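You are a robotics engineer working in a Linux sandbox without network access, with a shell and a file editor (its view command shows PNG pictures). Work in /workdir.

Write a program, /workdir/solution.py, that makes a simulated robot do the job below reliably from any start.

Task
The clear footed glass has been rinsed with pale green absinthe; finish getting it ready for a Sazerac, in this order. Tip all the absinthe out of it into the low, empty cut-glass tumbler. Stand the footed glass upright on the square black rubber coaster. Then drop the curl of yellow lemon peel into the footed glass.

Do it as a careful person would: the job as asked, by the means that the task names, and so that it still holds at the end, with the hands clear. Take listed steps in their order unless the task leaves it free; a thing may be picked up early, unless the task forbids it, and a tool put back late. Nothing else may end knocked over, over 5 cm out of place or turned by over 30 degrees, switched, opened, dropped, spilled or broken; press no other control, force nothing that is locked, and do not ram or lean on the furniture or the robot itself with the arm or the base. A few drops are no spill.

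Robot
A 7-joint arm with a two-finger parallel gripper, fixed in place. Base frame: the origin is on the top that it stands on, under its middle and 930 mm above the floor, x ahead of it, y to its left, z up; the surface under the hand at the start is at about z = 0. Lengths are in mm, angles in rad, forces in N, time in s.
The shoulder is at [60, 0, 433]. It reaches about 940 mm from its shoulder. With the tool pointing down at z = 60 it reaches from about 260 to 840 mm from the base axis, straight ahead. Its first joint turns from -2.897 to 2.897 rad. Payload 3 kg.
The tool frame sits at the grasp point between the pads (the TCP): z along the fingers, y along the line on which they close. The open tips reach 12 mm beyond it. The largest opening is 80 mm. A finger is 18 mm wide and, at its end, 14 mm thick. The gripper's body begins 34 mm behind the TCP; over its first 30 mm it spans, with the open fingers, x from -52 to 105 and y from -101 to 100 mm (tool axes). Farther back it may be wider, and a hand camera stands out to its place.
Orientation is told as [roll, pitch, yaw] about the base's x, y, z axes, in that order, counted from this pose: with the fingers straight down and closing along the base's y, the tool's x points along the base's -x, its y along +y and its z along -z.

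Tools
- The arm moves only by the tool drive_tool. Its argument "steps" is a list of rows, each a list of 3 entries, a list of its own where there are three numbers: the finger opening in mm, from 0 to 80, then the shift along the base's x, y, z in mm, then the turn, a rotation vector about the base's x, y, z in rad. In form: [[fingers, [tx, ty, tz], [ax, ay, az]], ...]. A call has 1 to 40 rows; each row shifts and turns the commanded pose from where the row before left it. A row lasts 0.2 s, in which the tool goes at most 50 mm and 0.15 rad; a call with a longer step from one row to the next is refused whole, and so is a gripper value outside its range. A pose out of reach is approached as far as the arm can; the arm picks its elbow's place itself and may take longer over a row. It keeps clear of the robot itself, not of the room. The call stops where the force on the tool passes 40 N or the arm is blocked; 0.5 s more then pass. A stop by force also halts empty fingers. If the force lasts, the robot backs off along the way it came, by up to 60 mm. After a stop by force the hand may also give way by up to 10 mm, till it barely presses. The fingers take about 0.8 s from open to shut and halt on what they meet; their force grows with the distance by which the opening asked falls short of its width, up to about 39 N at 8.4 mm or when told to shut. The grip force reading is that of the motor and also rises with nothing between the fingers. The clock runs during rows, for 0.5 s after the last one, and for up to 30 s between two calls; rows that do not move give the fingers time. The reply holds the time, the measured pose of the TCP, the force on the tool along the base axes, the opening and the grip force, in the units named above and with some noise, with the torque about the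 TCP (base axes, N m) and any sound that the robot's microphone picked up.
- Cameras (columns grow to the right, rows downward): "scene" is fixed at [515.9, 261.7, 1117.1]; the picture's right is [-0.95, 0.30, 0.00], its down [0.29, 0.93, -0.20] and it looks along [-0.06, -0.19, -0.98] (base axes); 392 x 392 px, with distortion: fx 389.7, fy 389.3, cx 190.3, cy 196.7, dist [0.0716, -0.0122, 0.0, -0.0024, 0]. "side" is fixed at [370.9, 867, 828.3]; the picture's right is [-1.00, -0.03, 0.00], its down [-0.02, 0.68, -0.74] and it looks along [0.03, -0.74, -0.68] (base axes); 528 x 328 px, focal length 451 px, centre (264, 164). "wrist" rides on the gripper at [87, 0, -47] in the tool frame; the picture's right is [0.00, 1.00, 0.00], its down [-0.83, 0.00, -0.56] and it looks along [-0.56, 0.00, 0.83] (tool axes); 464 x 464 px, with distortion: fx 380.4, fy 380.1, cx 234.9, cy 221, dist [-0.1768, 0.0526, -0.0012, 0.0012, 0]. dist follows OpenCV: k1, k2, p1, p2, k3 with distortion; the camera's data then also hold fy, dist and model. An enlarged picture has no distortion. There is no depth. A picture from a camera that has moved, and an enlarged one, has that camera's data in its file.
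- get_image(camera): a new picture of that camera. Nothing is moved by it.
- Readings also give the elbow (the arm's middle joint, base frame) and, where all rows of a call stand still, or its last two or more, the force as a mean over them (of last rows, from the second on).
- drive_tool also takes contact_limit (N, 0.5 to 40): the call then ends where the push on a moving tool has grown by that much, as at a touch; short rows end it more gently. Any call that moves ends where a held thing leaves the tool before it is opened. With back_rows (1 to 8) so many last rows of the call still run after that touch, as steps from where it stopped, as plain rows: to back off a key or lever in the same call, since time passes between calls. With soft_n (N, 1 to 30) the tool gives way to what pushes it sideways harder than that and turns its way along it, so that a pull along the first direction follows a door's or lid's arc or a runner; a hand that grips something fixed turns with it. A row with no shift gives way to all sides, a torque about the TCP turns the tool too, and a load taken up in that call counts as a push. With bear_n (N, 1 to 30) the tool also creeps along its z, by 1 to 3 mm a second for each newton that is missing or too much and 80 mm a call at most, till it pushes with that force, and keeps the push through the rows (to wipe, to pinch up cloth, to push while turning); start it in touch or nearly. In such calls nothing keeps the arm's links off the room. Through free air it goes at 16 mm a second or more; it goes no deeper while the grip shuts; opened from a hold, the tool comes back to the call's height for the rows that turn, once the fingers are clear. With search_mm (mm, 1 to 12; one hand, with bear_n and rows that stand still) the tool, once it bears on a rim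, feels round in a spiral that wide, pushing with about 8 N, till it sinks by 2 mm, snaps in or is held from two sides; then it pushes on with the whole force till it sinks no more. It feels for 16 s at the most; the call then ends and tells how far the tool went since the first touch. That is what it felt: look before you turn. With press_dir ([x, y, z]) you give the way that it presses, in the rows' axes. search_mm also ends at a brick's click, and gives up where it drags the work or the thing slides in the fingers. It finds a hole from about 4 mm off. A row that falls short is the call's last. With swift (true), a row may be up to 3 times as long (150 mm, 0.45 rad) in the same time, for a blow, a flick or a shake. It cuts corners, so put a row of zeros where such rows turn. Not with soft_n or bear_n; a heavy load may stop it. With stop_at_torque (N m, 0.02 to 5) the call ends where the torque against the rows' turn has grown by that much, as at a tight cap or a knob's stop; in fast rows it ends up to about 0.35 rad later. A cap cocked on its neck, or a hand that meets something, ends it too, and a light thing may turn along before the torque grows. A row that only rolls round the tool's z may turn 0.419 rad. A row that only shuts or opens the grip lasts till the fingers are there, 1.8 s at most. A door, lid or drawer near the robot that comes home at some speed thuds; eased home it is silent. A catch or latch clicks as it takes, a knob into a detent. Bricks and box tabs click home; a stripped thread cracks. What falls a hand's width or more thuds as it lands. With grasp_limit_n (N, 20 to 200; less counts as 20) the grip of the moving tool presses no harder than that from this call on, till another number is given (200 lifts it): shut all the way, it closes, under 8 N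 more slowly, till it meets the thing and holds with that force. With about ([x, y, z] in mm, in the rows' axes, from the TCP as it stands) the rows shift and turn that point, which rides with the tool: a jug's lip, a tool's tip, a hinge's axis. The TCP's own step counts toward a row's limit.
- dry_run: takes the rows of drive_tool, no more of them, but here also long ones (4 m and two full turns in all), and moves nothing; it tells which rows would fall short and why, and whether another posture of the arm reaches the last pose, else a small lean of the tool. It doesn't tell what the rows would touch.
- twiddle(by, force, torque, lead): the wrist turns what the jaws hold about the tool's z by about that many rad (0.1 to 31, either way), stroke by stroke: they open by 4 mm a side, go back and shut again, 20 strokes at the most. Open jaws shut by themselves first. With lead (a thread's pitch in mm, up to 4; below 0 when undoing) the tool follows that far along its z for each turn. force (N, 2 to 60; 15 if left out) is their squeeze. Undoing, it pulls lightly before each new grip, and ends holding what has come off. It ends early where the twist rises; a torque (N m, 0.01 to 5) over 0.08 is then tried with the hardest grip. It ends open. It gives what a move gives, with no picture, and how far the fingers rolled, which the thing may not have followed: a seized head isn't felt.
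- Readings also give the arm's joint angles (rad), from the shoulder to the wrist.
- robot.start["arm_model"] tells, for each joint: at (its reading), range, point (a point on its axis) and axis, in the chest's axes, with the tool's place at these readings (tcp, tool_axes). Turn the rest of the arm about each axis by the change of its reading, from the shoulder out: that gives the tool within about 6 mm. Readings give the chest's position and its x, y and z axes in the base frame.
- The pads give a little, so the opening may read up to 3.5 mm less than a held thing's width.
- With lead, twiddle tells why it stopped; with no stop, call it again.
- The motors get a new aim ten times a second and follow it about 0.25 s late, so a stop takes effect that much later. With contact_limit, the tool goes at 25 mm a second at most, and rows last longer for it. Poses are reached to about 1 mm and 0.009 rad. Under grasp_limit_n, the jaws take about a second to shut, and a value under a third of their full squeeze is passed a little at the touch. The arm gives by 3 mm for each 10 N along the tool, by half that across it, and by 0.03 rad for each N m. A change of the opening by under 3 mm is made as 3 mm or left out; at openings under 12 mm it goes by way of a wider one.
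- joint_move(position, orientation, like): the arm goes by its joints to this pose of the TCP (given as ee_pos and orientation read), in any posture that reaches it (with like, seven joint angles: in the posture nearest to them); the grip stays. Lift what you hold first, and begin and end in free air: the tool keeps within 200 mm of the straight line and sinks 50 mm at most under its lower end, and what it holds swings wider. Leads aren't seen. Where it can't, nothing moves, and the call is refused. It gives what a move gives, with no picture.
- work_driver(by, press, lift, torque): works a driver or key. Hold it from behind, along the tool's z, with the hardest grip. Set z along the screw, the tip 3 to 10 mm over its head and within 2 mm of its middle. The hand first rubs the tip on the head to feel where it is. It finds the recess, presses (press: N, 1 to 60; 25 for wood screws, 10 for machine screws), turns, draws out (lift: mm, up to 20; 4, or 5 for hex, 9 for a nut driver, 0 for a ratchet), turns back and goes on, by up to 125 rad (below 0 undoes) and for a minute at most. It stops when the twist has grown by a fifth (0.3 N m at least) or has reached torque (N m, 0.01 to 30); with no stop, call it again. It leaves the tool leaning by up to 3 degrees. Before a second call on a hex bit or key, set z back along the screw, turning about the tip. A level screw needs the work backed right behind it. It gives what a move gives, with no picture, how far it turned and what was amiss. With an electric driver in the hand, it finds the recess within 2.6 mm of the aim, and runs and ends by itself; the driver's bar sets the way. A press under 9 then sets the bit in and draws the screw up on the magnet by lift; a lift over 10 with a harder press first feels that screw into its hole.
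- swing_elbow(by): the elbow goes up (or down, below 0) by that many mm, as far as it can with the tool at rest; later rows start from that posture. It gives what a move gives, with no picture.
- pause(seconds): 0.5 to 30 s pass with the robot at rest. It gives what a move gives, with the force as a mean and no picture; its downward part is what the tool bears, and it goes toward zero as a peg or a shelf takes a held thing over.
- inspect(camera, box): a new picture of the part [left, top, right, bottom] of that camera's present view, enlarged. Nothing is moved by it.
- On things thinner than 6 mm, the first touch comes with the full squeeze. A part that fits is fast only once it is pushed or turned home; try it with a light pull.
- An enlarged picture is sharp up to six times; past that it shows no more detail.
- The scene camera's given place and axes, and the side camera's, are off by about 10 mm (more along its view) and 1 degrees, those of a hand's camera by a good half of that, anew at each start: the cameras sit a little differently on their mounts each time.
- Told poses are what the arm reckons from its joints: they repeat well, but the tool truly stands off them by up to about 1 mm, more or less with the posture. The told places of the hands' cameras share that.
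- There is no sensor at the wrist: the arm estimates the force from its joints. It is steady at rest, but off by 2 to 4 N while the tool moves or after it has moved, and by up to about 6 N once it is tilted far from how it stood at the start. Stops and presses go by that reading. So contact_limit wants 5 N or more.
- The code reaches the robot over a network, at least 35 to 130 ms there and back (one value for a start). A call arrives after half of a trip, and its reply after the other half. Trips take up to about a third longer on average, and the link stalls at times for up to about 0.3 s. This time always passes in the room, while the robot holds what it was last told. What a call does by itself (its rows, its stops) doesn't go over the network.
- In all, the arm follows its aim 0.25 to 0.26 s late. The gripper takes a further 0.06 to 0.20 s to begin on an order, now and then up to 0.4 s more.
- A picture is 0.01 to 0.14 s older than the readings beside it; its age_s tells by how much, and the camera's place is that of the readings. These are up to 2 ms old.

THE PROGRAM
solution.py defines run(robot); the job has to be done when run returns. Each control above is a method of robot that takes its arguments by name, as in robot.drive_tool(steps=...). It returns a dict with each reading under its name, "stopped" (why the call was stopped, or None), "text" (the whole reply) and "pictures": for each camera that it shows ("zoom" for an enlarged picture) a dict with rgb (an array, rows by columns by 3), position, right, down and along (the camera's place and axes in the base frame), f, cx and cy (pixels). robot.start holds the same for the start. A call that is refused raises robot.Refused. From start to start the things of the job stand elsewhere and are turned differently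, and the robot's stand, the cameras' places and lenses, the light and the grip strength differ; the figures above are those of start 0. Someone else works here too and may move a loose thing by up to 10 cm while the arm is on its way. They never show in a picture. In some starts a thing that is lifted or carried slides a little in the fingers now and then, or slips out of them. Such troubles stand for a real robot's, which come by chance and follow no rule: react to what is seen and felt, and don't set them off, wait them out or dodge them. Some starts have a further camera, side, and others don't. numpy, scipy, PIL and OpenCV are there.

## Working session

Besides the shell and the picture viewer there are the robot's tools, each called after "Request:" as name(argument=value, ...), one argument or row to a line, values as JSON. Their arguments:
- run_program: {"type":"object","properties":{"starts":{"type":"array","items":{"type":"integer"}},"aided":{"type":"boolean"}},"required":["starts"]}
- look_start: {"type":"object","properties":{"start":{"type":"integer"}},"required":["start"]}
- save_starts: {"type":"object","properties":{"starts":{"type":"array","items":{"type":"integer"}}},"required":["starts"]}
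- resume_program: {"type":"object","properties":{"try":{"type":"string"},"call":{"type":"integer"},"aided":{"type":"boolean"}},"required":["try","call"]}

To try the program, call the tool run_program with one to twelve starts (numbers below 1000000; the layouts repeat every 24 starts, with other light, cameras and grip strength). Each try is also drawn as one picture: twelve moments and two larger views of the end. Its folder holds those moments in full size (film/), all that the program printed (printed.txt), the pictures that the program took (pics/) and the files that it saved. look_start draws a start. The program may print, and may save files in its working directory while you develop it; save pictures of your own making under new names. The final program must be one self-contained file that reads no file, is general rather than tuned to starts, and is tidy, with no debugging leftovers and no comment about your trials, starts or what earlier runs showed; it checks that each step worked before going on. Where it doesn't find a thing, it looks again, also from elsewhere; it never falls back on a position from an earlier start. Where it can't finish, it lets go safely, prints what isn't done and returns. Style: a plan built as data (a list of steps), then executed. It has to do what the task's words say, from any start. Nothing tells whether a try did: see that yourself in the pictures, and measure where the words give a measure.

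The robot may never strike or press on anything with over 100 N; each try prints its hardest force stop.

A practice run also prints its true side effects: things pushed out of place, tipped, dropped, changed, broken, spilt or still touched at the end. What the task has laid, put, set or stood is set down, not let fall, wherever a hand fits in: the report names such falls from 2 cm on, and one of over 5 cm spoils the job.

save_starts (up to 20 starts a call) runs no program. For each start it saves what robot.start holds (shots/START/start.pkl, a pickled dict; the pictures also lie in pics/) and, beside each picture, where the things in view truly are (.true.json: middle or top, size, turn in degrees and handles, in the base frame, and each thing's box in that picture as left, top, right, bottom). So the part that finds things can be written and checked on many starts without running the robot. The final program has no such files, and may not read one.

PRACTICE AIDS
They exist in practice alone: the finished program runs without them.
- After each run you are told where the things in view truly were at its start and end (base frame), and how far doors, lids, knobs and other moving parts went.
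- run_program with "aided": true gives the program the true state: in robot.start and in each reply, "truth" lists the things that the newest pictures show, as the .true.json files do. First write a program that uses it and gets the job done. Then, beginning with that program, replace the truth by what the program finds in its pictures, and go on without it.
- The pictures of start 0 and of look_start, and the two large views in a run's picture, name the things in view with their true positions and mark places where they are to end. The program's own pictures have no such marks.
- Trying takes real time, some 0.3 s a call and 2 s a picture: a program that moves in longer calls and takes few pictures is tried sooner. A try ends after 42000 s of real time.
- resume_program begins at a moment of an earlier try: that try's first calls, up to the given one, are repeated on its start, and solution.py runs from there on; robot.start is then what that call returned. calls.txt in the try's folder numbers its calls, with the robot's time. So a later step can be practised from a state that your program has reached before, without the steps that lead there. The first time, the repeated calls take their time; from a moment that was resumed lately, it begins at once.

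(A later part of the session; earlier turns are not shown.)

```bash
cd /workdir; cat dev/arm.py dev/plan.py
```

```text
import itertools
from collections import namedtuple

import numpy as np
from scipy import ndimage
from scipy.spatial.transform import Rotation as Rot

from vis import *

# ---------------------------------------------------------------- poses (4 x 4 matrices, in any batch shape)

X, Y, Z = np.eye(3)


def vector(x, y, z):
    return np.stack(np.broadcast_arrays(x, y, z), -1).astype(float)


def shift(offset):
    offset = np.asarray(offset, float)
    pose = np.tile(np.eye(4), offset.shape[:-1] + (1, 1))
    pose[..., :3, 3] = offset
    return pose


def turn(rotation_vector):
    rotation_vector = np.asarray(rotation_vector, float)
    batch = rotation_vector.shape[:-1]
    pose = shift(np.zeros(batch + (3,)))
    pose[..., :3, :3] = Rot.from_rotvec(rotation_vector.reshape(-1, 3)).as_matrix().reshape(batch + (3, 3))
    return pose


def about(axis, degrees):
    return turn(np.radians(degrees)[..., None] * axis)


def turn_between(a, b):
    """The rotation vector, in base axes, that takes pose a's axes to pose b's."""
    change = b[..., :3, :3] @ np.swapaxes(a[..., :3, :3], -1, -2)
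    return Rot.from_matrix(change.reshape(-1, 3, 3)).as_rotvec().reshape(change.shape[:-1])


def place_of(pose):
    return pose[..., :3, 3]


def carried(pose, points):
    """Points given in a pose's own axes, in the base frame."""
    return np.asarray(points) @ np.swapaxes(pose[..., :3, :3], -1, -2) + place_of(pose)[..., None, :]


def apart(a, b):
    """The distance between two points as seen from above."""
    return np.linalg.norm(a[..., :2] - b[..., :2], axis=-1)


def bearing(point):
    """Direction of a point as seen from the shoulder, in degrees."""
    return np.degrees(np.arctan2(point[..., 1] - SHOULDER[1], point[..., 0] - SHOULDER[0]))


def blend(a, b, share):
    """The pose that lies a share of the straight way from a to b."""
    share = np.asarray(share, float)[..., None]
    place = place_of(a) + share * (place_of(b) - place_of(a))
    return shift(place) @ turn(share * turn_between(a, b)) @ shift(-place_of(a)) @ a


def line(a, b, count):
    """Poses on the straight way from a to b; they are counted along the axis before the matrices."""
    return blend(a[..., None, :, :], b[..., None, :, :], np.arange(1, count + 1) / count)


def chain(*paths):
    batch = np.broadcast_shapes(*(p.shape[:-3] for p in paths))
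    return np.concatenate([np.broadcast_to(p, batch + p.shape[-3:]) for p in paths], -3)


def last(path):
    return path[..., -1, :, :]


# ---------------------------------------------------------------- the robot's shape

SHOULDER = np.array([60.0, 0.0, 433.0])
POINTING_DOWN = about(Y, 180)
POINTING_LEVEL = about(Y, -90) @ about(X, 180)
CAMERA_ON_TOOL = shift([87, 0, -47]) @ about(Y, -34.2) @ about(Z, 90)
PLATE = np.array([[-198, -130, 62], [147, 216, 100]])
STAND_COLUMNS = [(-165, 168, 30, 1500), (0, 0, 125, 100), (60, 0, 85, 500), (-20, 0, 90, 240)]  # x, y, radius, top

# Spheres (x, y, z, radius) of the links after joints 3, 5, 6 and 7, from the shoulder, with all joints at zero.
LINK_SPHERES = {
    2: [(0, 0, 230, 62), (80, 45, 316, 62), (80, -45, 316, 62)],
    4: [(0, 0, 420, 62), (0, 0, 480, 60), (0, 50, 520, 50), (0, 82, 570, 34), (0, 90, 615, 36), (0, 88, 655, 42),
        (0, 55, 700, 55), (0, 82, 700, 52)],
    5: [(0, -5, 700, 52), (-45, 0, 700, 52), (-88, 0, 678, 50), (-88, 0, 715, 50), (-88, 0, 745, 48)],
    6: [(-88, 0, 775, 46), (-88, -50, 783, 27), (-88, -72, 783, 22), (-88, 55, 805, 14)],
}
# Spheres of the gripper's body and of the camera with its stalk, in the tool frame.
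HAND_SPHERES = np.array(
    [(x, y, -47, 13) for x in (-9, 9) for y in range(-88, 89, 22)]
    + [(0, y, -76, 23) for y in (-80, -53, -26, 26, 53, 80)] + [(0, 0, -80, 31), (0, 95, -98, 12)]
    + [(-42, y, z, 11) for y in (-6, 6) for z in (-49, -66)]
    + [(x, 0, -101 + 0.42 * x, 7) for x in (35, 50, 65, 78)]
    + [(*carried(CAMERA_ON_TOOL, [[x, y, z]])[0], 8) for x in (-7, 7) for y in (-7, 7) for z in (-9, -22)], float)


def finger_spheres(opening):
    return np.array([(0, side * (opening / 2 + out), z, radius)
                     for side in (-1, 1) for out, z, radius in ((6, 3, 9), (12, -14, 11), (14, -28, 12))], float)


class Arm:
    """Kinematics for many postures at once."""

    def __init__(self, start):
        model, chest = start["arm_model"], np.array(start["chest position"])
        self.rest = np.array(model["at"])
        self.low, self.high = np.array(model["range"]).T
        self.points = np.array(model["point"]) + chest
        self.axes = np.array(model["axis"]) / np.linalg.norm(model["axis"], axis=1, keepdims=True)
        self.tool = shift(model["tcp"] + chest) @ turn(Rot.from_matrix(np.array(model["tool_axes"]).T).as_rotvec())
        self.unfold = np.linalg.inv(self.links(np.zeros(7))) @ shift(SHOULDER)

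    def links(self, joints):
        """How each link has moved from the rest posture."""
        moves = shift(self.points) @ turn((joints - self.rest)[..., None] * self.axes) @ shift(-self.points)
        return np.stack(list(itertools.accumulate(np.moveaxis(moves, -3, 0), np.matmul)), -3)

    def pose(self, joints):
        return last(self.links(joints)) @ self.tool

    def elbow(self, joints):
        return carried(self.links(joints)[..., 2, :, :], self.points[3:4])[..., 0, :]

    def solve(self, joints, goal, rounds):
        """Joints that reach the goal with the least motion, as the robot itself picks them, and the miss in mm."""
        for done in range(rounds + 1):
            links = self.links(joints)
            pose = last(links) @ self.tool
            error = np.concatenate([(place_of(goal) - place_of(pose)) / 1000, turn_between(pose, goal)], -1)
            if done == rounds:
                return joints, np.linalg.norm(error * [1000, 1000, 1000, 200, 200, 200], axis=-1)
            axes = (links[..., :3, :3] @ self.axes[..., None])[..., 0]
            points = (links[..., :3, :3] @ self.points[..., None])[..., 0] + place_of(links)
            effect = np.concatenate([np.cross(axes, place_of(pose)[..., None, :] - points) / 1000, axes], -1)
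            square = np.swapaxes(effect, -1, -2) @ effect + 2e-4 * np.eye(6)
            step = (effect @ np.linalg.solve(square, error[..., None]))[..., 0]
            step *= 0.4 / np.maximum(np.abs(step).max(-1, keepdims=True), 0.4)
            joints = np.clip(joints + step, self.low + 0.02, self.high - 0.02)

    def track(self, joints, path):
        """The postures along a path of tool poses, and the worst miss."""
        postures, worst = [], 0.0
        for goal in np.moveaxis(path, -3, 0):
            joints, miss = self.solve(joints, goal, 3)
            postures.append(joints)
            worst = np.maximum(worst, miss)
        return np.stack(postures, -2), worst

    def spheres(self, joints, extra):
        """Centres and radii of the spheres of links, hand and further ones that ride with the tool."""
        links = self.links(joints)
        groups = [(links[..., k, :, :] @ self.unfold[k], np.array(s, float)) for k, s in LINK_SPHERES.items()]
        groups += [(last(links) @ self.tool, s) for s in (HAND_SPHERES, extra)]
        return np.concatenate([carried(pose, s[:, :3]) for pose, s in groups], -2), np.concatenate([s[:, 3] for _, s in groups])


# ---------------------------------------------------------------- the room

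UNKNOWN_HEIGHT = 300.0


def outside(across, up):
    """Distance from a solid, given how far a point lies beyond its sides and beyond its top."""
    return np.hypot(np.maximum(across, 0), np.maximum(up, 0)) + np.minimum(np.maximum(across, up), 0)


def column_distance(points, x, y, radius, top):
    return outside(np.hypot(points[..., 0] - x, points[..., 1] - y) - radius, points[..., 2] - top)


def stand_distance(points):
    beyond = np.abs(points - PLATE.mean(0)) - np.ptp(PLATE, axis=0) / 2
    plate = outside(outside(beyond[..., 0], beyond[..., 1]), beyond[..., 2])
    return np.min([plate] + [column_distance(points, *column) for column in STAND_COLUMNS], 0)


class Room:
    """What the arm has to keep clear of: the things of the job, and a height map of everything else."""

    def __init__(self):
        self.places, self.grid, self.field = {}, None, None

    def map_clutter(self, pictures):
        """Maps what the pictures can't see through, but for specks and for the known things with their shadows."""
        places = np.array(list(self.places.values()))
        grid = Grid((places.min(0) + places.max(0)) / 2, 750, 6)
        heights = carve(pictures, grid, UNKNOWN_HEIGHT)
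        shaded = stand_distance(grid.points(80)) < 90
        heights[stand_distance(grid.points(80)) < 25] = 0
        for thing, xy in self.places.items():
            heights[grid.distance(xy) < thing.radius + 15] = 0
            shaded |= grid.distance(xy) < thing.radius + 20 + 0.4 * thing.top
        heights = ndimage.grey_opening(heights, size=(3, 3))
        blobs = ndimage.label(heights > 12)[0]
        self.set_heights(grid, heights * np.isin(blobs, np.setdiff1d(blobs[~shaded], 0)))

    def set_heights(self, grid, heights):
        levels = grid.cell * (np.arange(int((UNKNOWN_HEIGHT + 60) / grid.cell)) + 0.5)
        solid = levels < heights[..., None]
        distance = ndimage.distance_transform_edt(~solid) - 0.5
        self.grid, self.field = grid, (grid.cell * distance).astype(np.float32)

    def clutter_distance(self, points):
        if self.field is None:
            return points[..., 2] - UNKNOWN_HEIGHT
        cells = (points - np.r_[self.grid.corner, self.grid.cell / 2]) / self.grid.cell
        distance = ndimage.map_coordinates(self.field, np.moveaxis(cells[..., [1, 0, 2]], -1, 0), order=1, mode="nearest")
        return np.maximum(distance, points[..., 2] - UNKNOWN_HEIGHT)

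    def gaps(self, centres, radii, touching=()):
        """Room round each sphere. A gap to something whose place is well known counts double."""
        known = [stand_distance(centres)]
        known += [column_distance(centres, *xy, thing.radius, thing.top)
                  for thing, xy in self.places.items() if thing not in touching]
        return np.minimum(2 * (np.min(known, 0) - radii), self.clutter_distance(centres) - radii)
from arm import *

# ---------------------------------------------------------------- paths

GLASS_HEIGHT, GRIP_HEIGHT = 116.0, 76.0
GLASS_PROFILE = [(0, 34), (52, 31), (85, 35), (GLASS_HEIGHT, GLASS.radius)]  # height, radius
BOWL_WIDTHS = [(22, 24), (30, 40), (40, 54), (50, 61.5), (60, 63.8), (80, 68.4), (GLASS_HEIGHT, 76.6)]  # height, width
STAND_OFF = 55.0
HOVER_HEIGHT = 110.0
CARRY_HEIGHT = 175.0
# Tilt of the glass, how far forward of sideways it tilts, how far its lip is short of the tumbler's middle, and the lip's height.
POUR_PROFILE = np.array([(0, 80, 66, GLASS_HEIGHT + CARRY_HEIGHT), (8, 80, 65, 240), (18, 80, 64, 200), (29, 80, 63, 168),
                         (40, 80, 62, 145), (42, 66, 47, 139), (46, 52, 32, 132), (51, 39, 21, 126), (57, 29, 15, 120),
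                         (64, 25, 12, 116), (70, 25, 11, 113), (78, 25, 9, 109), (86, 25, 7, 106), (95, 25, 5, 104),
                         (105, 25, 2, 104), (115, 25, 0, 106)], float)
PEEK = 4  # at this row no liquid leaves yet, and the hand's camera sees the tumbler over the rim
PEEL_OPENING, PEEL_GRIP = 52.0, 12.0
DROP_HEIGHT = GLASS.top + 19
LOOK_HEIGHT = 440.0
NO_WAY = 1000.0
SLACKS = (0, 8, 16)  # by how much the padded shapes may overlap things, where there is no roomier way

# A leg is a path of tool poses, the spheres that ride with the tool on it, and the things that these may touch.
Leg = namedtuple("Leg", "path load touching")
# A stage offers ways, one in each row, with a handicap each; `legs` makes the legs for start poses and ways.
Stage = namedtuple("Stage", "ways handicap legs")


def options(*ranges):
    """All combinations of the ranges' values, one in each row."""
    return np.array(list(itertools.product(*ranges)), float)


def glass_grip(height=GRIP_HEIGHT, pitch=0.0):
    """The tool as seen from the middle of the glass's foot, when it holds the bowl at this height."""
    return shift(height * Z) @ about(Y, -pitch) @ shift(-6 * X) @ POINTING_LEVEL


def glass_spheres(grip):
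    """The fingers and points on the glass that they hold, in the tool frame."""
    angle = np.radians(np.arange(0, 360, 40))
    points = np.concatenate([vector(r * np.cos(angle), r * np.sin(angle), z) for z, r in GLASS_PROFILE])
    return np.r_[finger_spheres(70), np.c_[carried(np.linalg.inv(grip), points), np.zeros(len(points))]]


def raised(pose, by):
    return shift(vector(0, 0, by)) @ pose


def backed(pose, by):
    return pose @ shift(vector(0, 0, -np.asarray(by)))


def facing(pose):
    """The direction in which a pose's x axis points, in degrees."""
    return np.degrees(np.arctan2(pose[..., 1, 0], pose[..., 0, 0]))


def upright(xy, z, direction):
    return shift(vector(xy[..., 0], xy[..., 1], z)) @ about(Z, direction)


def carry_path(glass, goal, swing):
    """The upright glass's way round the shoulder to a goal, on which it turns by about `swing` more than its bearing."""
    ends = [place_of(glass)[..., None, :], place_of(goal)[..., None, :]]
    share = np.linspace(0, 1, 13)
    angle = (1 - share) * bearing(ends[0]) + share * bearing(ends[1])
    radius = sum(w * np.linalg.norm((end - SHOULDER)[..., :2], axis=-1) for w, end in zip((1 - share, share), ends))
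    xy = SHOULDER[:2] + radius[..., None] * np.stack([np.cos(np.radians(angle)), np.sin(np.radians(angle))], -1)
    total = swing + angle[..., -1] - angle[..., 0]
    total = total + (facing(goal) - facing(glass) - total + 180) % 360 - 180
    across = upright(xy, CARRY_HEIGHT, facing(glass)[..., None] + share * total[..., None])
    return chain(line(glass, across[..., 0, :, :], 2), across[..., 1:, :, :])


def swung(glass, xy, swing):
    """The direction that the glass faces at xy after a carry with this swing."""
    return facing(glass) + bearing(xy) - bearing(place_of(glass)) + swing


def pick_legs(grasp):
    """To the hover before the glass, down, in, and up with the glass."""
    ready, fingers = backed(grasp, STAND_OFF), finger_spheres(80)
    hover = raised(backed(ready, 25), HOVER_HEIGHT)
    return [Leg(hover[..., None, :, :], fingers, ()), Leg(line(hover, ready, 4), fingers, ()),
            Leg(line(ready, grasp, 2), fingers, (GLASS,)), Leg(line(grasp, raised(grasp, CARRY_HEIGHT), 4), fingers, (GLASS,))]


def pick_stage(xy, level):
    ways = options(np.arange(0, 360, 10))
    return Stage(ways, np.zeros(len(ways)), lambda _, way: pick_legs(upright(xy, level, way[..., 0]) @ glass_grip()))


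def tipping(xy, direction, side):
    """Poses of the glass as it leans forward and then tips to one side, with its lip over the mouth of the tumbler at xy."""
    tilt, skew, short, lip = POUR_PROFILE.T
    direction, side = np.asarray(direction)[..., None], np.asarray(side)[..., None]
    return (upright(xy, lip, direction - side * skew) @ shift(vector(0, -side * short, 0)) @ about(X, -side * tilt)
            @ shift(vector(0, -side * GLASS.radius, -GLASS_HEIGHT)) @ about(Z, side * skew))


def pour_stage(grip, xy):
    def legs(pose, way):
        glass, load = pose @ np.linalg.inv(grip), glass_spheres(grip)
        tipped = tipping(xy, swung(glass, xy, way[..., 0]), way[..., 1])
        return [Leg(carry_path(glass, tipped[..., 0, :, :], way[..., 0]) @ grip, load, (GLASS,)),
                Leg(tipped[..., 1:, :, :] @ grip, load, (GLASS,)), Leg(tipped[..., -2::-2, :, :] @ grip, load, (GLASS,))]

    ways = options(np.arange(-200, 201, 20), (-1, 1))
    return Stage(ways, np.abs(ways[:, 0]) / 500, legs)


def set_down_legs(glass, grip):
    """Down till the glass stands in this pose, away from it with open fingers, and up."""
    away = glass @ shift([-STAND_OFF, 0, 0]) @ grip
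    return [Leg(line(raised(glass, CARRY_HEIGHT), glass, 4) @ grip, finger_spheres(70), (GLASS,)),
            Leg(line(glass @ grip, away, 2), finger_spheres(80), (GLASS,)),
            Leg(line(away, raised(away, HOVER_HEIGHT), 3), finger_spheres(80), (GLASS,))]


def place_stage(grip, xy, level):
    def legs(pose, way):
        glass = pose @ np.linalg.inv(grip)
        standing = upright(xy, level, swung(glass, xy, way[..., 0]))
        return [Leg(carry_path(glass, standing, way[..., 0]) @ grip, glass_spheres(grip), (GLASS,))] + set_down_legs(standing, grip)

    ways = options(np.arange(-200, 201, 8))
    return Stage(ways, np.abs(ways[:, 0]) / 500, legs)


def leaning(xy, z, direction, tilt):
    """The tool pointing down at a point, or leaning with its camera on top."""
    return upright(xy, z, direction) @ POINTING_DOWN @ about(Y, tilt)


def pinch_pose(xy, way):
    """The tool at the peel, its fingertips just clear of the counter."""
    direction, tilt = way[..., 0], way[..., 1]
    return leaning(xy, 2.5 + 12 * np.cos(np.radians(tilt)) + 8.5 * np.sin(np.radians(tilt)), direction, tilt)


def pinch_legs(pinch):
    """To the hover over the peel, near to it, onto it, and back."""
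    hover, near, fingers = backed(pinch, 150), backed(pinch, 50), finger_spheres(PEEL_OPENING)
    return [Leg(hover[..., None, :, :], fingers, ()), Leg(line(hover, near, 3), fingers, ()),
            Leg(line(near, pinch, 2), fingers, (PEEL, COASTER)), Leg(line(pinch, hover, 3), fingers, (PEEL, COASTER))]


def pinch_stage(xy, across):
    ways = options(across + np.arange(0, 360, 10), (0, 15, 30, 42, 52))
    handicap = ways[:, 1] / 40 + 1.5 * np.cos(np.radians(ways[:, 0] - across)) ** 2
    return Stage(ways, handicap, lambda _, way: pinch_legs(pinch_pose(xy, way)))


def drop_legs(drop):
    """To the hover over the glass, down to its rim, and back."""
    hover = raised(drop, 100)
    return [Leg(hover[..., None, :, :], finger_spheres(40), (PEEL,)), Leg(line(hover, drop, 3), finger_spheres(40), (PEEL,)),
            Leg(line(drop, hover, 2), finger_spheres(40), (PEEL,))]


def drop_stage(xy):
    ways = options(np.arange(0, 360, 15), (0, 15, 30))
    return Stage(ways, ways[:, 1] / 30, lambda _, way: drop_legs(leaning(xy, DROP_HEIGHT, way[..., 0], way[..., 1])))


def look_pose(xy, aside, spin):
    """The tool, high over everything, with its camera looking at xy from one side."""
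    frame = upright(SHOULDER, LOOK_HEIGHT, bearing(xy))
    eye = carried(frame, [[np.clip(np.linalg.norm(xy - SHOULDER[:2]) - 90, 300, 500), aside, 0]])[0]
    along = np.r_[xy, 40] - eye
    along -= frame[:3, 0] * min(along @ frame[:3, 0] + 40, 0)
    camera = Rot.align_vectors([along / np.linalg.norm(along), (frame @ about(Z, spin))[:3, 0]], [Z, Y], [np.inf, 1])[0]
    return shift(eye) @ turn(camera.as_rotvec()) @ np.linalg.inv(CAMERA_ON_TOOL)


def best_of(cost, groups, count):
    """The cheapest drivable entries, the best one of each group only."""
    order = np.argsort(cost)
    order = order[cost[order] < NO_WAY]
    _, firsts = np.unique(groups[order], axis=0, return_index=True)
    return order[np.sort(firsts)][:count]


class Planner:
    """Rates and picks ways for the arm: lower is better, and NO_WAY or more can't be driven."""

    def __init__(self, arm, room):
        self.arm, self.room, self.slack = arm, room, 0

    def gap(self, joints, load, touching=()):
        centres, radii = self.arm.spheres(joints, load)
        gaps = self.room.gaps(centres, radii, touching)
        body = len(radii) - len(load)
        above = 2 * (centres[..., :body, 2] - radii[:body])
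        return np.minimum(gaps.min(-1), above.min(-1))

    def strain(self, joints, load, touching=()):
        """The cost of postures: nearness to things and to joint limits, and an elbow that is low or far back."""
        gap = self.gap(joints, load, touching)
        spare = np.minimum(joints - self.arm.low, self.arm.high - joints).min(-1)
        elbow = self.arm.elbow(joints)
        cost = 10 * np.exp(-np.maximum(gap, -20) / 14) + 5 * np.exp(-spare / 0.12)
        cost += (np.maximum(600 - elbow[..., 2], 0) / 200) ** 2 + (np.maximum(-0.3 - joints[..., 1], 0) / 0.3) ** 2
        return cost + NO_WAY * ((gap < -self.slack) | (spare < 0.04))

    def rate(self, joints, legs):
        """The cost of driving the legs from these postures, and the postures at the end."""
        cost, joints = np.zeros(len(joints)), joints.copy()
        for leg in legs:
            live = cost < NO_WAY
            if live.any():
                postures, miss = self.arm.track(joints[live], np.broadcast_to(leg.path, live.shape + leg.path.shape[-3:])[live])
                travel = np.abs(np.diff(postures, axis=1, prepend=joints[live, None])).max(-1)
                part = 0.15 * travel.sum(1) + NO_WAY * ((miss > 1.5) | (travel.max(1) > 0.7))
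                part[part < NO_WAY] += self.strain(postures[part < NO_WAY], leg.load, leg.touching).max(1, initial=0)
                cost[live] += part
                joints[live] = postures[:, -1]
        return cost, joints

    def postures(self, poses):
        """Postures that reach the poses, with the elbow and wrist in several places, and which pose each reaches."""
        seeds = options(range(len(poses)), (-0.9, -0.45, 0, 0.45, 0.9), (-2, 0, 2))
        index, swivel, wrist = seeds[:, 0].astype(int), seeds[:, 1], seeds[:, 2]
        goal = poses[index]
        joints = np.tile([0, 0.5, 0, 2.2, 0, 1.3, 0], (len(seeds), 1))
        joints[:, 0], joints[:, 2], joints[:, 4] = np.radians(bearing(place_of(backed(goal, 200)))) + swivel, -swivel, wrist
        seeded = self.arm.pose(joints)
        joints[:, 6] = (np.sum(seeded[:, :3, 2] * turn_between(seeded, goal), -1) + 3.9) % (2 * np.pi) - 3.9
        joints, miss = self.arm.solve(np.clip(joints, self.arm.low, self.arm.high), goal, 25)
        keep = best_of(miss + NO_WAY * (miss > 0.5), np.c_[index, np.round(joints / 0.4)], len(joints))
        return joints[keep], index[keep]

    def roomiest(self, search, *arguments):
        """What a search finds with the least slack."""
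        for self.slack in SLACKS:
            found = search(*arguments)
            if found:
                break
        return found

    def routes(self, stages, joints=None):
        """Start postures and ways for the first stage from which all stages can be driven, the best first.

        With no joints given, the arm may start in any posture at the first stage's first pose."""
        first = stages[0]
        if joints is None:
            starts, ways = self.postures(first.legs(None, first.ways)[0].path[:, 0])
        else:
            starts, ways = np.tile(joints, (len(first.ways), 1)), np.arange(len(first.ways))
        cost, ends = self.rate(starts, first.legs(self.arm.pose(starts), first.ways[ways]))
        cost, origin = cost + first.handicap[ways], np.arange(len(starts))
        for stage in stages[1:]:
            kept = best_of(cost, np.round(ends[:, [0, 2, 4, 6]] / 0.45), 24)
            if not len(kept):
                return []
            before, way = options(kept, range(len(stage.ways))).astype(int).T
            more, ends = self.rate(ends[before], stage.legs(self.arm.pose(ends[before]), stage.ways[way]))
            cost, origin = cost[before] + more + stage.handicap[way], origin[before]
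        return [(starts[k], first.ways[ways[k]], c) for k, c in zip(origin[best_of(cost, origin, 6)], cost[best_of(cost, origin, 6)])]

    def transits(self, start, goal, load, touching):
        """Joint paths between two postures, straight or by way of two others, the best first."""
        noise = np.random.default_rng(0).normal(0, 1, (240, 2, 7)) * np.linspace(0, 0.5, 240)[:, None, None]
        noise[..., 1] -= np.abs(noise[..., 0])
        vias = np.clip(start + np.array([[0.25], [0.75]]) * (goal - start) + noise, self.arm.low + 0.1, self.arm.high - 0.1)
        corners = np.concatenate([np.tile(start, (240, 1, 1)), vias, np.tile(goal, (240, 1, 1))], 1)
        steps = np.diff(corners, axis=1)
        fine = (corners[:, :3, None] + steps[:, :, None] * np.linspace(0.1, 1, 10)[:, None]).reshape(240, -1, 7)
        strain = self.strain(fine, load, touching)
        cost = strain.max(1) + 2 * strain.mean(1) + np.linalg.norm(steps, axis=-1).sum(1)
        cost += 6 * np.exp(-self.gap(fine[:, 3:-4], load, touching).min(1) / 35)
        return [corners[k] if k else corners[0, ::3] for k in np.argsort(cost)[:5] if strain[k].max() < NO_WAY]
```

```bash
cd /workdir; cat dev/body.py dev/dev_solution.py
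```

```text
from contextlib import suppress

from plan import *

# ---------------------------------------------------------------- moving and looking

RIM_RADIUS = 36.9
# Spheres that cover the footed glass in a picture, from the middle of its foot.
GLASS_COVER = np.array([(0, 0, z, r) for z, r in ((6, 30), (45, 26), (60, 28), (75, 29.5), (90, 31), (105, 32.5), (116, 34))])


class Setback(Exception):
    """Something went otherwise than planned."""


def roll_pitch_yaw(pose):
    yaw = facing(pose @ POINTING_DOWN)
    rest = about(Z, -yaw) @ pose @ POINTING_DOWN
    return [float(np.arctan2(-rest[1, 2], rest[1, 1])), float(np.arctan2(-rest[2, 0], rest[0, 0])), float(np.radians(yaw))]


def best_rim(picture, poses):
    """Which of these poses of the footed glass puts its rim best on the lines of a close picture; None if none does."""
    angle = np.radians(np.arange(0, 361, 4))
    rim = vector(RIM_RADIUS * np.cos(angle), RIM_RADIUS * np.sin(angle), GLASS_HEIGHT)
    pixels_per_mm = picture.focal[0] / np.linalg.norm(carried(poses, [GLASS_HEIGHT * Z]).mean(0) - picture.told_place)
    field = line_field(picture.rgb.astype(np.float32), np.ones_like(picture.free, bool), 0.8 * pixels_per_mm)
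    pixels, inside = picture.project(carried(poses, rim))
    step = np.diff(pixels[..., 0] + 1j * pixels[..., 1]) + 1e-6
    seen = ndimage.map_coordinates(field, np.moveaxis(pixels[:, 1:, ::-1] + pixels[:, :-1, ::-1], -1, 0) / 2, order=1)
    support = -(np.real(seen * np.conj(step / np.abs(step)) ** 2) * inside[:, 1:]).sum(1) / np.maximum(inside.sum(1), 55)
    best_rim.score = support.max()
    return np.argmax(support) if support.max() > 0.45 else None


class Hand:
    """Drives the tool and remembers the way back to free air."""

    def __init__(self, robot, planner):
        self.robot, self.planner, self.reading = robot, planner, robot.start
        self.opening, self.trail = 80.0, []
        self.grip = None  # the tool as seen from the footed glass, while it is held

    @property
    def pose(self):
        axes = Rot.from_euler("xyz", self.reading["orientation"]).as_rotvec()
        return shift(self.reading["ee_pos"]) @ turn(axes) @ POINTING_DOWN

    @property
    def glass(self):
        return self.pose @ np.linalg.inv(self.grip)

    @property
    def joints(self):
        return np.array(self.reading["joint angles"])

    @property
    def width(self):
        return self.reading["grip_width"]

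    def set_fingers(self, opening):
        self.opening = opening
        self.reading = self.robot.drive_tool(steps=[[opening, [0, 0, 0], [0, 0, 0]]], grasp_limit_n=30)

    def wait(self, seconds):
        self.reading = self.robot.pause(seconds=seconds)

    def run(self, path, speed, turn_rate=0.5, **limits):
        """Follows a path of poses and notes the way; returns why the tool was stopped, or None."""
        fine = [self.pose]
        for goal in path:
            seconds = max(np.linalg.norm(place_of(goal - fine[-1])) / speed, np.linalg.norm(turn_between(fine[-1], goal)) / turn_rate)
            fine.extend(line(fine[-1], goal, int(np.ceil(seconds / 0.2))) if seconds > 1e-3 else [])
        for first in range(1, len(fine), 40):
            poses = np.array([self.pose] + fine[first:first + 40])
            rows = zip(np.diff(place_of(poses), axis=0), turn_between(poses[:-1], poses[1:]))
            self.reading = self.robot.drive_tool(steps=[[self.opening, a.tolist(), b.tolist()] for a, b in rows], **limits)
            misses = np.linalg.norm(place_of(poses - self.pose), axis=1) + 100 * np.linalg.norm(turn_between(poses, self.pose), axis=1)
            stopped = self.reading["stopped"] or ("it fell short" if misses[-1] > 8 else None)
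            self.trail.extend(poses[:np.argmin(misses) if stopped else -1])
            if stopped:
                return stopped
        return None

    def enter(self, path, speed, turn_rate=0.5, **limits):
        """Goes in among the things."""
        stopped = self.run(path, speed, turn_rate, **limits)
        if stopped:
            raise Setback(f"the hand was stopped ({stopped})")

    def feel(self, path):
        """Goes in slowly, and stops at a touch."""
        self.enter(path, 25, contact_limit=10)

    def move(self, path, speed, **limits):
        """Goes toward or through free air, a way that is never gone back."""
        trail, self.trail = self.trail, []
        try:
            self.enter(path, speed, **limits)
        finally:
            self.trail = trail

    def retrace(self, keep=0):
        """Goes back the way that it came in, but for the first poses of that way."""
        path, self.trail = self.trail[keep:][::-1], self.trail[:keep]
        self.move(path[2::3] + path[-1:], 70)

    def withdraw(self):
        """Backs the open fingers out and rises."""
        self.trail = []
        away = backed(self.pose, STAND_OFF)
        self.move([away], 25, contact_limit=10)
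        self.move([raised(away, HOVER_HEIGHT)], 70)

    def travel(self, goal, touching=()):
        """Goes through free air to another posture, in short hops that keep to a clear path."""
        for choice in range(3):
            ways = self.planner.roomiest(self.planner.transits, self.joints, goal, finger_spheres(self.width), touching)
            for corners in ways[choice:choice + 1]:
                with suppress(self.robot.Refused):
                    for a, b in zip(corners, corners[1:]):
                        for joints in np.linspace(a, b, int(np.abs(b - a).max() / 0.8) + 2)[1:]:
                            self.hop(joints)
                    return
        raise Setback("there is no clear way for the arm")

    def hop(self, joints):
        pose = self.planner.arm.pose(joints)
        self.reading = self.robot.joint_move(position=place_of(pose).tolist(), orientation=roll_pitch_yaw(pose), like=joints.tolist())
        if self.reading["stopped"]:
            raise Setback(f"the arm was stopped ({self.reading['stopped']})")


class Eyes:
    """Takes pictures in which the robot's own body and the glass that it holds are marked as hiding the view."""

    def __init__(self, robot, hand):
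        self.robot, self.hand = robot, hand
        self.mounts = {"scene": np.zeros(6), "wrist": np.zeros(6)}
        self.first_pose = hand.pose

    def masked(self, picture):
        arm, joints = self.hand.planner.arm, self.hand.joints
        picture.hide(*arm.spheres(joints, finger_spheres(self.hand.width)))
        picture.hide(np.linspace(SHOULDER, arm.elbow(joints), 5), [75] * 5)
        return picture if self.hand.grip is None else without_glass(picture, self.hand.glass)

    def model(self, camera):
        """The camera as it stands now, with no new picture."""
        picture = Picture(self.robot.start["pictures"][camera], self.mounts[camera])
        if camera == "wrist":
            change = self.hand.pose @ np.linalg.inv(self.first_pose)
            picture.told_place, picture.told_axes = carried(change, [picture.told_place])[0], change[:3, :3] @ picture.told_axes
        return picture

    def whole(self, camera):
        return self.masked(Picture(self.robot.get_image(camera=camera)["pictures"][camera], self.mounts[camera]))

    def part(self, camera, box):
        return self.robot.inspect(camera=camera, box=[float(edge) for edge in box])["pictures"]["zoom"]

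    def zoom(self, camera, point, half):
        """An enlarged picture of what lies within `half` mm of a point."""
        model = self.model(camera)
        size = np.array(model.rgb.shape[1::-1])
        reach = size / size.min() * min(half * model.focal[0] / np.linalg.norm(point - model.told_place), size.min() / 2)
        middle = np.clip(model.project(point)[0], reach, size - reach)
        return self.masked(Picture(self.part(camera, np.r_[middle - reach, middle + reach]), self.mounts[camera]))

    def mosaic(self, camera, count):
        """The camera's whole view, enlarged piece by piece."""
        whole = self.whole(camera)
        size = np.tile(whole.rgb.shape[1::-1], 2)
        boxes = [np.clip(np.r_[cell, cell + 1] * size / count + [-3, -3, 3, 3], 0, size) for cell in options(range(count), range(count))]
        return self.masked(join_tiles([self.part(camera, box) for box in boxes], whole))


def without_glass(picture, glass):
    return picture.hide(carried(glass, GLASS_COVER[:, :3]), GLASS_COVER[:, 3])
import sys; sys.path.insert(0,'/workdir/dev')
import job, logged
def run(robot): logged.logged(job,robot)
```

```bash
cd /workdir; cat dev/job.py
```

```text
from body import *

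# ---------------------------------------------------------------- the job

JOB_THINGS = (GLASS, TUMBLER, COASTER, PEEL)
TRIES = 6
DEBUG = print


class Job:
    def __init__(self, robot):
        self.room = Room()
        self.planner = Planner(Arm(robot.start), self.room)
        self.hand = Hand(robot, self.planner)
        self.eyes = Eyes(robot, self.hand)
        self.places = self.room.places  # where the things stand; a thing in the hand has no place
        self.lost = set()  # things that aren't at their places any more
        self.done = set()  # steps whose checks have passed
        self.views = []
        self.across = 0.0  # the direction across the peel's arch
        self.home = None  # where the thing in the hand was taken from
        self.first_width = 0.0  # the fingers' opening when they took the glass
        self.pitch = 0.0  # by how much the glass leans away from the hand
        self.way = None  # how the glass is to be tipped

    # -------- finding things

    def spot(self, picture, thing, centre, half):
        """The places near a centre where the picture shows the thing and where it can stand."""
        tall = [xy for other, xy in self.places.items() if min(other.top, thing.top) > 50 and other not in self.lost | {thing}]
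        by_outline = thing is PEEL or (thing in (GLASS, TUMBLER) and self.way is not None)
        return [xy for xy in sightings(picture, thing, centre, half)
                if stand_distance(np.r_[xy, 80]) > -10 and apart(xy, SHOULDER) < 950 and all(apart(xy, other) > 60 for other in tall)
                and (by_outline or thing in self.places and apart(xy, self.places[thing]) < 8 or looks_like(picture, thing, xy))]

    def measure(self, picture, thing, centre, half):
        """Takes a thing's place from a picture, and tells whether it shows there."""
        for xy in self.spot(picture, thing, centre, half)[:1]:
            DEBUG("SEEN", thing.name, xy)
            self.places[thing] = xy
            self.lost.discard(thing)
            if thing is PEEL:
                self.across = curl_direction(picture, xy)
            return True
        return False

    def close_up(self, camera, thing, half):
        return self.eyes.zoom(camera, np.r_[self.places[thing], thing.level], half)

    def look_at(self, xy):
        """Brings the hand's camera over a place, from another side than the last time."""
        side = (-1) ** len(self.views)
        joints = np.array([np.radians(bearing(xy)), -0.2, 0, 2.2, 0, 1.4, 0])
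        self.hand.travel(self.planner.arm.solve(joints, look_pose(xy, -70 * side, 45 * side), 30)[0])
        self.views.append(self.eyes.whole("wrist"))

    def survey(self):
        """Spots the things from above, visits them with the hand's camera, and sets both cameras right by the pictures."""
        close_ups = {}
        for _ in range(2):
            if not all(thing in self.places for thing in JOB_THINGS) or not close_ups:
                overview = self.eyes.mosaic("scene", 4)
                middle = overview.on_level(overview.centre, 0)[:2]
                self.views.append(overview)
                for thing in (GLASS, MIXER, TUMBLER, COASTER, PEEL):
                    if thing not in self.places:
                        self.measure(overview, thing, middle, 620)
                for thing in sorted(self.places.keys() - close_ups.keys(), key=lambda t: bearing(self.places[t])):
                    self.look_at(self.places[thing])
                    close_ups[thing] = self.close_up("wrist", thing, 130)
        while len(self.views) < 6:
            self.look_at(middle)
        calibrate(self.views, middle)
        seen = {thing for thing, picture in close_ups.items() if self.measure(picture, thing, self.places[thing], 60)}
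        self.lost = set(JOB_THINGS) - seen

    def map_room(self):
        self.find_lost()
        self.room.map_clutter(self.views + [self.eyes.whole("scene")])

    def guesses(self, thing):
        """Where to look for a thing: where it was, where the scene camera shows its like, then all over the counter."""
        if thing in self.places:
            yield self.places[thing]
        for _ in range(2):
            overview = self.eyes.mosaic("scene", 4)
            middle = overview.on_level(overview.centre, 0)[:2]
            yield from self.spot(overview, thing, middle, 620)[:3]
            yield middle
        for swing, radius in options((0, 30, -30, 60, -60), (330, 620)):
            yield carried(upright(SHOULDER, 0, bearing(middle) + swing), [radius * X])[0, :2]

    def search(self, thing):
        for xy in self.guesses(thing):
            with suppress(Setback):
                self.look_at(xy)
                if self.measure(self.eyes.zoom("wrist", np.r_[xy, thing.level], 170), thing, xy, 170):
                    return
        raise Setback(f"the {thing.name} can't be found")

    def glance(self, thing):
        """Looks with the scene camera whether a thing has been moved; tells whether it shows."""
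        before = self.places.get(thing)
        if before is None or not self.measure(self.close_up("scene", thing, 160), thing, before, 115):
            return False
        if apart(before, self.places[thing]) < 10:
            self.places[thing] = before
        return True

    def expect(self, thing, half):
        """Refines a thing's place just before the hand goes there; it's a setback if the thing has gone elsewhere."""
        before = self.places[thing]
        if not self.measure(self.close_up("wrist", thing, half), thing, before, half - 35):
            self.lost.add(thing)
            raise Setback(f"the {thing.name} isn't where it was")
        if apart(before, self.places[thing]) > 10:
            raise Setback(f"the {thing.name} has been moved")

    def find_lost(self):
        """Finds what has gone missing. Where the scene camera can't do that, the hand is freed to search."""
        for thing in [thing for thing in JOB_THINGS if thing in self.lost]:
            if self.hand.grip is not None and not self.glance(thing):
                self.carry_glass(*self.home)
                if not self.glance(thing):
                    self.put_glass(*self.home)
            if thing in self.lost:
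                self.search(thing)

    def route(self, stages, joints=None):
        routes = self.planner.roomiest(self.planner.routes, stages, joints)
        if not routes:
            raise Setback("the arm has no room for it")
        DEBUG("ROUTE", self.planner.slack, routes[0])
        return routes[0][:2]

    # -------- the glass

    def stages_in_hand(self, grip):
        pour = [] if POUR in self.done else [pour_stage(grip, self.places[TUMBLER])]
        return pour + [place_stage(grip, self.places[COASTER], COASTER.top)]

    def take_glass(self):
        """Grips the bowl from the side, in a posture from which the arm can do all that is left to do with the glass."""
        if self.hand.grip is not None:
            return
        level = COASTER.top if apart(self.places[GLASS], self.places[COASTER]) < COASTER_HALF else 0.0
        posture, (direction,) = self.route([pick_stage(self.places[GLASS], level)] + self.stages_in_hand(glass_grip()))
        self.hand.set_fingers(80)
        self.hand.travel(posture)
        self.expect(GLASS, 150)
        glass = upright(self.places[GLASS], level, direction)
        self.hand.feel(pick_legs(glass @ glass_grip())[1].path)
        poses = glass @ shift(options(np.arange(-9, 9.1, 0.75), np.arange(-9, 9.1, 0.75), np.arange(-4, 4.1, 0.8)))
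        best = best_rim(self.eyes.whole("wrist"), poses)
        DEBUG("READY", best is not None and place_of(poses[best]), best_rim.score)
        if best is None:
            self.lost.add(GLASS)
            raise Setback("the footed glass isn't before the hand")
        self.places[GLASS] = place_of(poses[best])[:2]
        legs = pick_legs(upright(self.places[GLASS], level, direction) @ glass_grip())
        self.hand.feel(chain(legs[1].path[-1:], legs[2].path))
        self.hand.set_fingers(0)
        if not 63 < self.hand.width < 74:
            self.hand.set_fingers(80)
            self.lost.add(GLASS)
            raise Setback("the fingers haven't met the footed glass")
        self.hand.grip, self.hand.trail, self.home = glass_grip(), [], (self.places.pop(GLASS), level)
        self.first_width, self.pitch = self.hand.width, 0.0
        self.hand.move(legs[3].path, 60)

    def holds_glass(self):
        return self.hand.width > 18 and self.hand.reading["finger_force"] > 5

    def feel_grip(self):
        """Notes, by the bowl's taper, at which height the fingers hold the glass now."""
        if not self.holds_glass():
            raise Setback("the footed glass has slipped out of the fingers")
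        heights, widths = np.array(BOWL_WIDTHS).T
        height = np.interp(np.interp(GRIP_HEIGHT, heights, widths) + self.hand.width - self.first_width, widths, heights)
        self.hand.grip = glass_grip(height, self.pitch)
        return height

    def check_grip(self):
        """Notes how the glass sits in the fingers; a lean too small to tell from its rim counts as none."""
        trials = options(np.arange(-35, 35.1, 0.5), (-1.5, 0, 1.5), (-1.5, 0, 1.5))
        grips = glass_grip(self.feel_grip(), trials[:, 0])
        poses = self.hand.pose @ np.linalg.inv(grips) @ shift(vector(trials[:, 1], trials[:, 2], 0))
        best = best_rim(self.eyes.whole("wrist"), poses)
        DEBUG("PITCH", round(self.feel_grip(), 1), best is not None and trials[best], round(best_rim.score, 2))
        if best is not None:
            self.pitch = trials[best, 0] if abs(trials[best, 0]) > 9 else 0.0
            self.feel_grip()

    def carry_to_tumbler(self):
        self.check_grip()
        for thing in (MIXER, TUMBLER):
            self.glance(thing)
        stages = self.stages_in_hand(self.hand.grip)
        _, way = self.route(stages, self.hand.joints)
        self.hand.move(stages[0].legs(self.hand.pose, way)[0].path, 110)
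        self.way = facing(self.hand.glass), way[1]

    def tip_glass(self):
        """Leans the glass till the camera sees the tumbler, aims anew, tips it right over and lets it drain."""
        self.check_grip()
        self.hand.enter(tipping(self.places[TUMBLER], *self.way)[:PEEK + 1] @ self.hand.grip, 50, 0.25)
        mark = len(self.hand.trail)
        self.check_grip()
        self.expect(TUMBLER, 70)
        self.hand.enter(tipping(self.places[TUMBLER], *self.way)[PEEK:] @ self.hand.grip, 40, 0.25)
        self.hand.wait(3)
        self.hand.retrace(mark)

    def check_empty(self):
        """In the glass that leans forward, what is left would gather on the far wall."""
        picture = self.eyes.whole("wrist")
        angle, z = np.meshgrid(np.radians(np.arange(-40, 41, 2)), np.arange(52, 90))
        pool = share_of(picture, carried(self.hand.glass, vector(30 * np.cos(angle), 30 * np.sin(angle), z)), deep_green)
        DEBUG("POOL", pool)
        self.feel_grip()
        self.hand.retrace()
        if pool > 0.08:
            raise Setback("there is still absinthe in the footed glass")

    def carry_glass(self, xy, level):
        self.check_grip()
        stage = place_stage(self.hand.grip, xy, level)
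        _, way = self.route([stage], self.hand.joints)
        self.hand.move(stage.legs(self.hand.pose, way)[0].path, 110)

    def put_glass(self, xy, level):
        """Carries the glass over a place, corrects for what it has slid on the way, and sets it down."""
        for _ in range(2):
            self.carry_glass(xy, level)
        self.set_glass_down(level)

    def set_glass_down(self, level):
        """Lowers the glass till it touches, lets go and withdraws."""
        standing = upright(place_of(self.hand.glass), level, facing(self.hand.glass))
        self.hand.feel([raised(standing, 25) @ self.hand.grip])
        for _ in range(3):
            touched = self.hand.run([raised(standing, -15) @ self.hand.grip], 10, contact_limit=6)
            self.feel_grip()
            DEBUG("TOUCH", place_of(self.hand.glass))
            if touched and place_of(self.hand.glass)[2] < level + 9:
                self.release_glass()
                return
        raise Setback("the footed glass doesn't come to stand")

    def release_glass(self):
        self.places[GLASS], self.hand.grip = place_of(self.hand.glass)[:2], None
        self.hand.set_fingers(80)
        self.hand.withdraw()

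    def stand_glass(self):
        for thing in (MIXER, COASTER):
            self.glance(thing)
        self.put_glass(self.places[COASTER], COASTER.top)

    def view_glass(self):
        """A close picture of the standing glass from above; it also refines the glass's place."""
        self.look_at(self.places[GLASS])
        picture = self.close_up("wrist", GLASS, 150)
        if not self.measure(picture, GLASS, self.places[GLASS], 40):
            self.lost.add(GLASS)
            raise Setback("the footed glass doesn't stand where it was left")
        return picture

    def check_standing(self):
        self.lost.add(COASTER)
        for _ in range(2):
            picture = without_glass(self.view_glass(), upright(self.places[GLASS], COASTER.top, 0))
            xy = covered_coaster(picture, self.places[GLASS], 110)
            DEBUG("UNDER", xy, covered_coaster.score, self.places[GLASS])
            if xy is not None:
                self.places[COASTER] = xy
                self.lost.discard(COASTER)
                if apart(xy, self.places[GLASS]) < 10:
                    return
        raise Setback("the footed glass isn't in the middle of the coaster")

    # -------- the peel

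    def holds_peel(self):
        y, z = np.meshgrid(np.arange(-12, 12.1, 0.5), np.arange(-12, 16.1, 0.5))
        share = share_of(self.eyes.whole("wrist"), carried(self.hand.pose, vector(8, y, z)), lemon_yellow)
        DEBUG("HELD", share)
        return share > 0.1

    def take_peel(self):
        if PEEL not in self.places or apart(self.places[PEEL], self.places[GLASS]) < GLASS.radius:
            return
        for thing in (MIXER, PEEL):
            self.glance(thing)
        posture, way = self.route([pinch_stage(self.places[PEEL], self.across)])
        self.hand.set_fingers(PEEL_OPENING)
        self.hand.travel(posture)
        self.expect(PEEL, 150)
        self.hand.feel(pinch_legs(pinch_pose(self.places[PEEL], way))[1].path)
        self.expect(PEEL, 150)
        pinch = pinch_pose(self.places[PEEL], way)
        if self.hand.run(pinch_legs(pinch)[2].path, 25, contact_limit=8) and np.linalg.norm(place_of(pinch - self.hand.pose)) > 8:
            raise Setback("the fingers have met something above the lemon peel")
        self.hand.set_fingers(PEEL_GRIP)
        self.home = self.places.pop(PEEL), 0.0
        self.hand.retrace()
        if not self.holds_peel():
            raise Setback("the lemon peel isn't in the fingers")

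    def drop_peel(self):
        if PEEL in self.places:
            return
        posture, way = self.route([drop_stage(self.places[GLASS])])
        self.hand.travel(posture)
        self.expect(GLASS, 150)
        self.hand.feel(drop_legs(leaning(self.places[GLASS], DROP_HEIGHT, *way))[1].path)
        if not self.holds_peel():
            raise Setback("the lemon peel has slipped out of the fingers")
        self.hand.set_fingers(44)
        self.places[PEEL] = self.places[GLASS]
        self.hand.retrace()

    def check_garnish(self):
        for _ in range(2):
            picture = self.view_glass()
            share = share_of(picture, Grid(self.places[GLASS], 24, 0.5).points(58), lemon_yellow)
            DEBUG("GARNISH", share)
            if share > 0.02:
                self.places[PEEL] = self.places[GLASS]
                return
        self.lost.add(PEEL)
        raise Setback("the lemon peel isn't in the footed glass")

    # -------- setbacks

    def recover(self):
        """Notes what has left the fingers, brings the hand back into free air and finds what is missing."""
        if self.hand.grip is not None and not self.holds_glass():
            self.lost.add(GLASS)
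            self.release_glass()
        if self.home and PEEL not in self.places and not self.holds_peel():
            self.lost.add(PEEL)
            self.places[PEEL] = self.home[0]
        self.hand.retrace()
        self.find_lost()

    def let_go(self):
        """Puts what the hand holds back where it was taken from."""
        self.lost.clear()
        with suppress(Setback):
            self.recover()
        if self.hand.grip is not None:
            with suppress(Setback):
                self.carry_glass(*self.home)
            self.set_glass_down(self.home[1])
        elif self.home and PEEL not in self.places:
            posture, way = self.route([pinch_stage(self.home[0], self.across)])
            self.hand.travel(posture)
            self.hand.feel([raised(pinch_pose(self.home[0], way), 5)])
            self.hand.set_fingers(PEEL_OPENING)
            self.hand.retrace()


# A step is done by its actions, unless it has been done before; then its check has to pass.
Step = namedtuple("Step", "what actions check")
FIND = Step("find the things", (Job.survey,), Job.map_room)
POUR = Step("tip the absinthe into the tumbler", (Job.take_glass, Job.carry_to_tumbler, Job.tip_glass), Job.check_empty)
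STAND = Step("stand the footed glass on the coaster", (Job.take_glass, Job.stand_glass), Job.check_standing)
GARNISH = Step("drop the lemon peel into the footed glass", (Job.take_peel, Job.drop_peel), Job.check_garnish)
PLAN = [FIND, POUR, STAND, GARNISH, STAND]


def carry_out(job, step):
    """Tries a step till its check passes; tells whether it did."""
    for attempt in range(TRIES):
        try:
            if attempt:
                job.recover()
            for action in () if step in job.done else step.actions:
                action(job)
            job.done.discard(step)
            step.check(job)
            job.done.add(step)
            return True
        except Setback as setback:
            print(f"Setback in the step '{step.what}': {setback}.")
    return False


def run(robot):
    job = Job(robot)
    if not all(carry_out(job, step) for step in PLAN):
        with suppress(Setback):
            job.let_go()
        print("Not done:", "; ".join(step.what for step in dict.fromkeys(PLAN) if step not in job.done))
```

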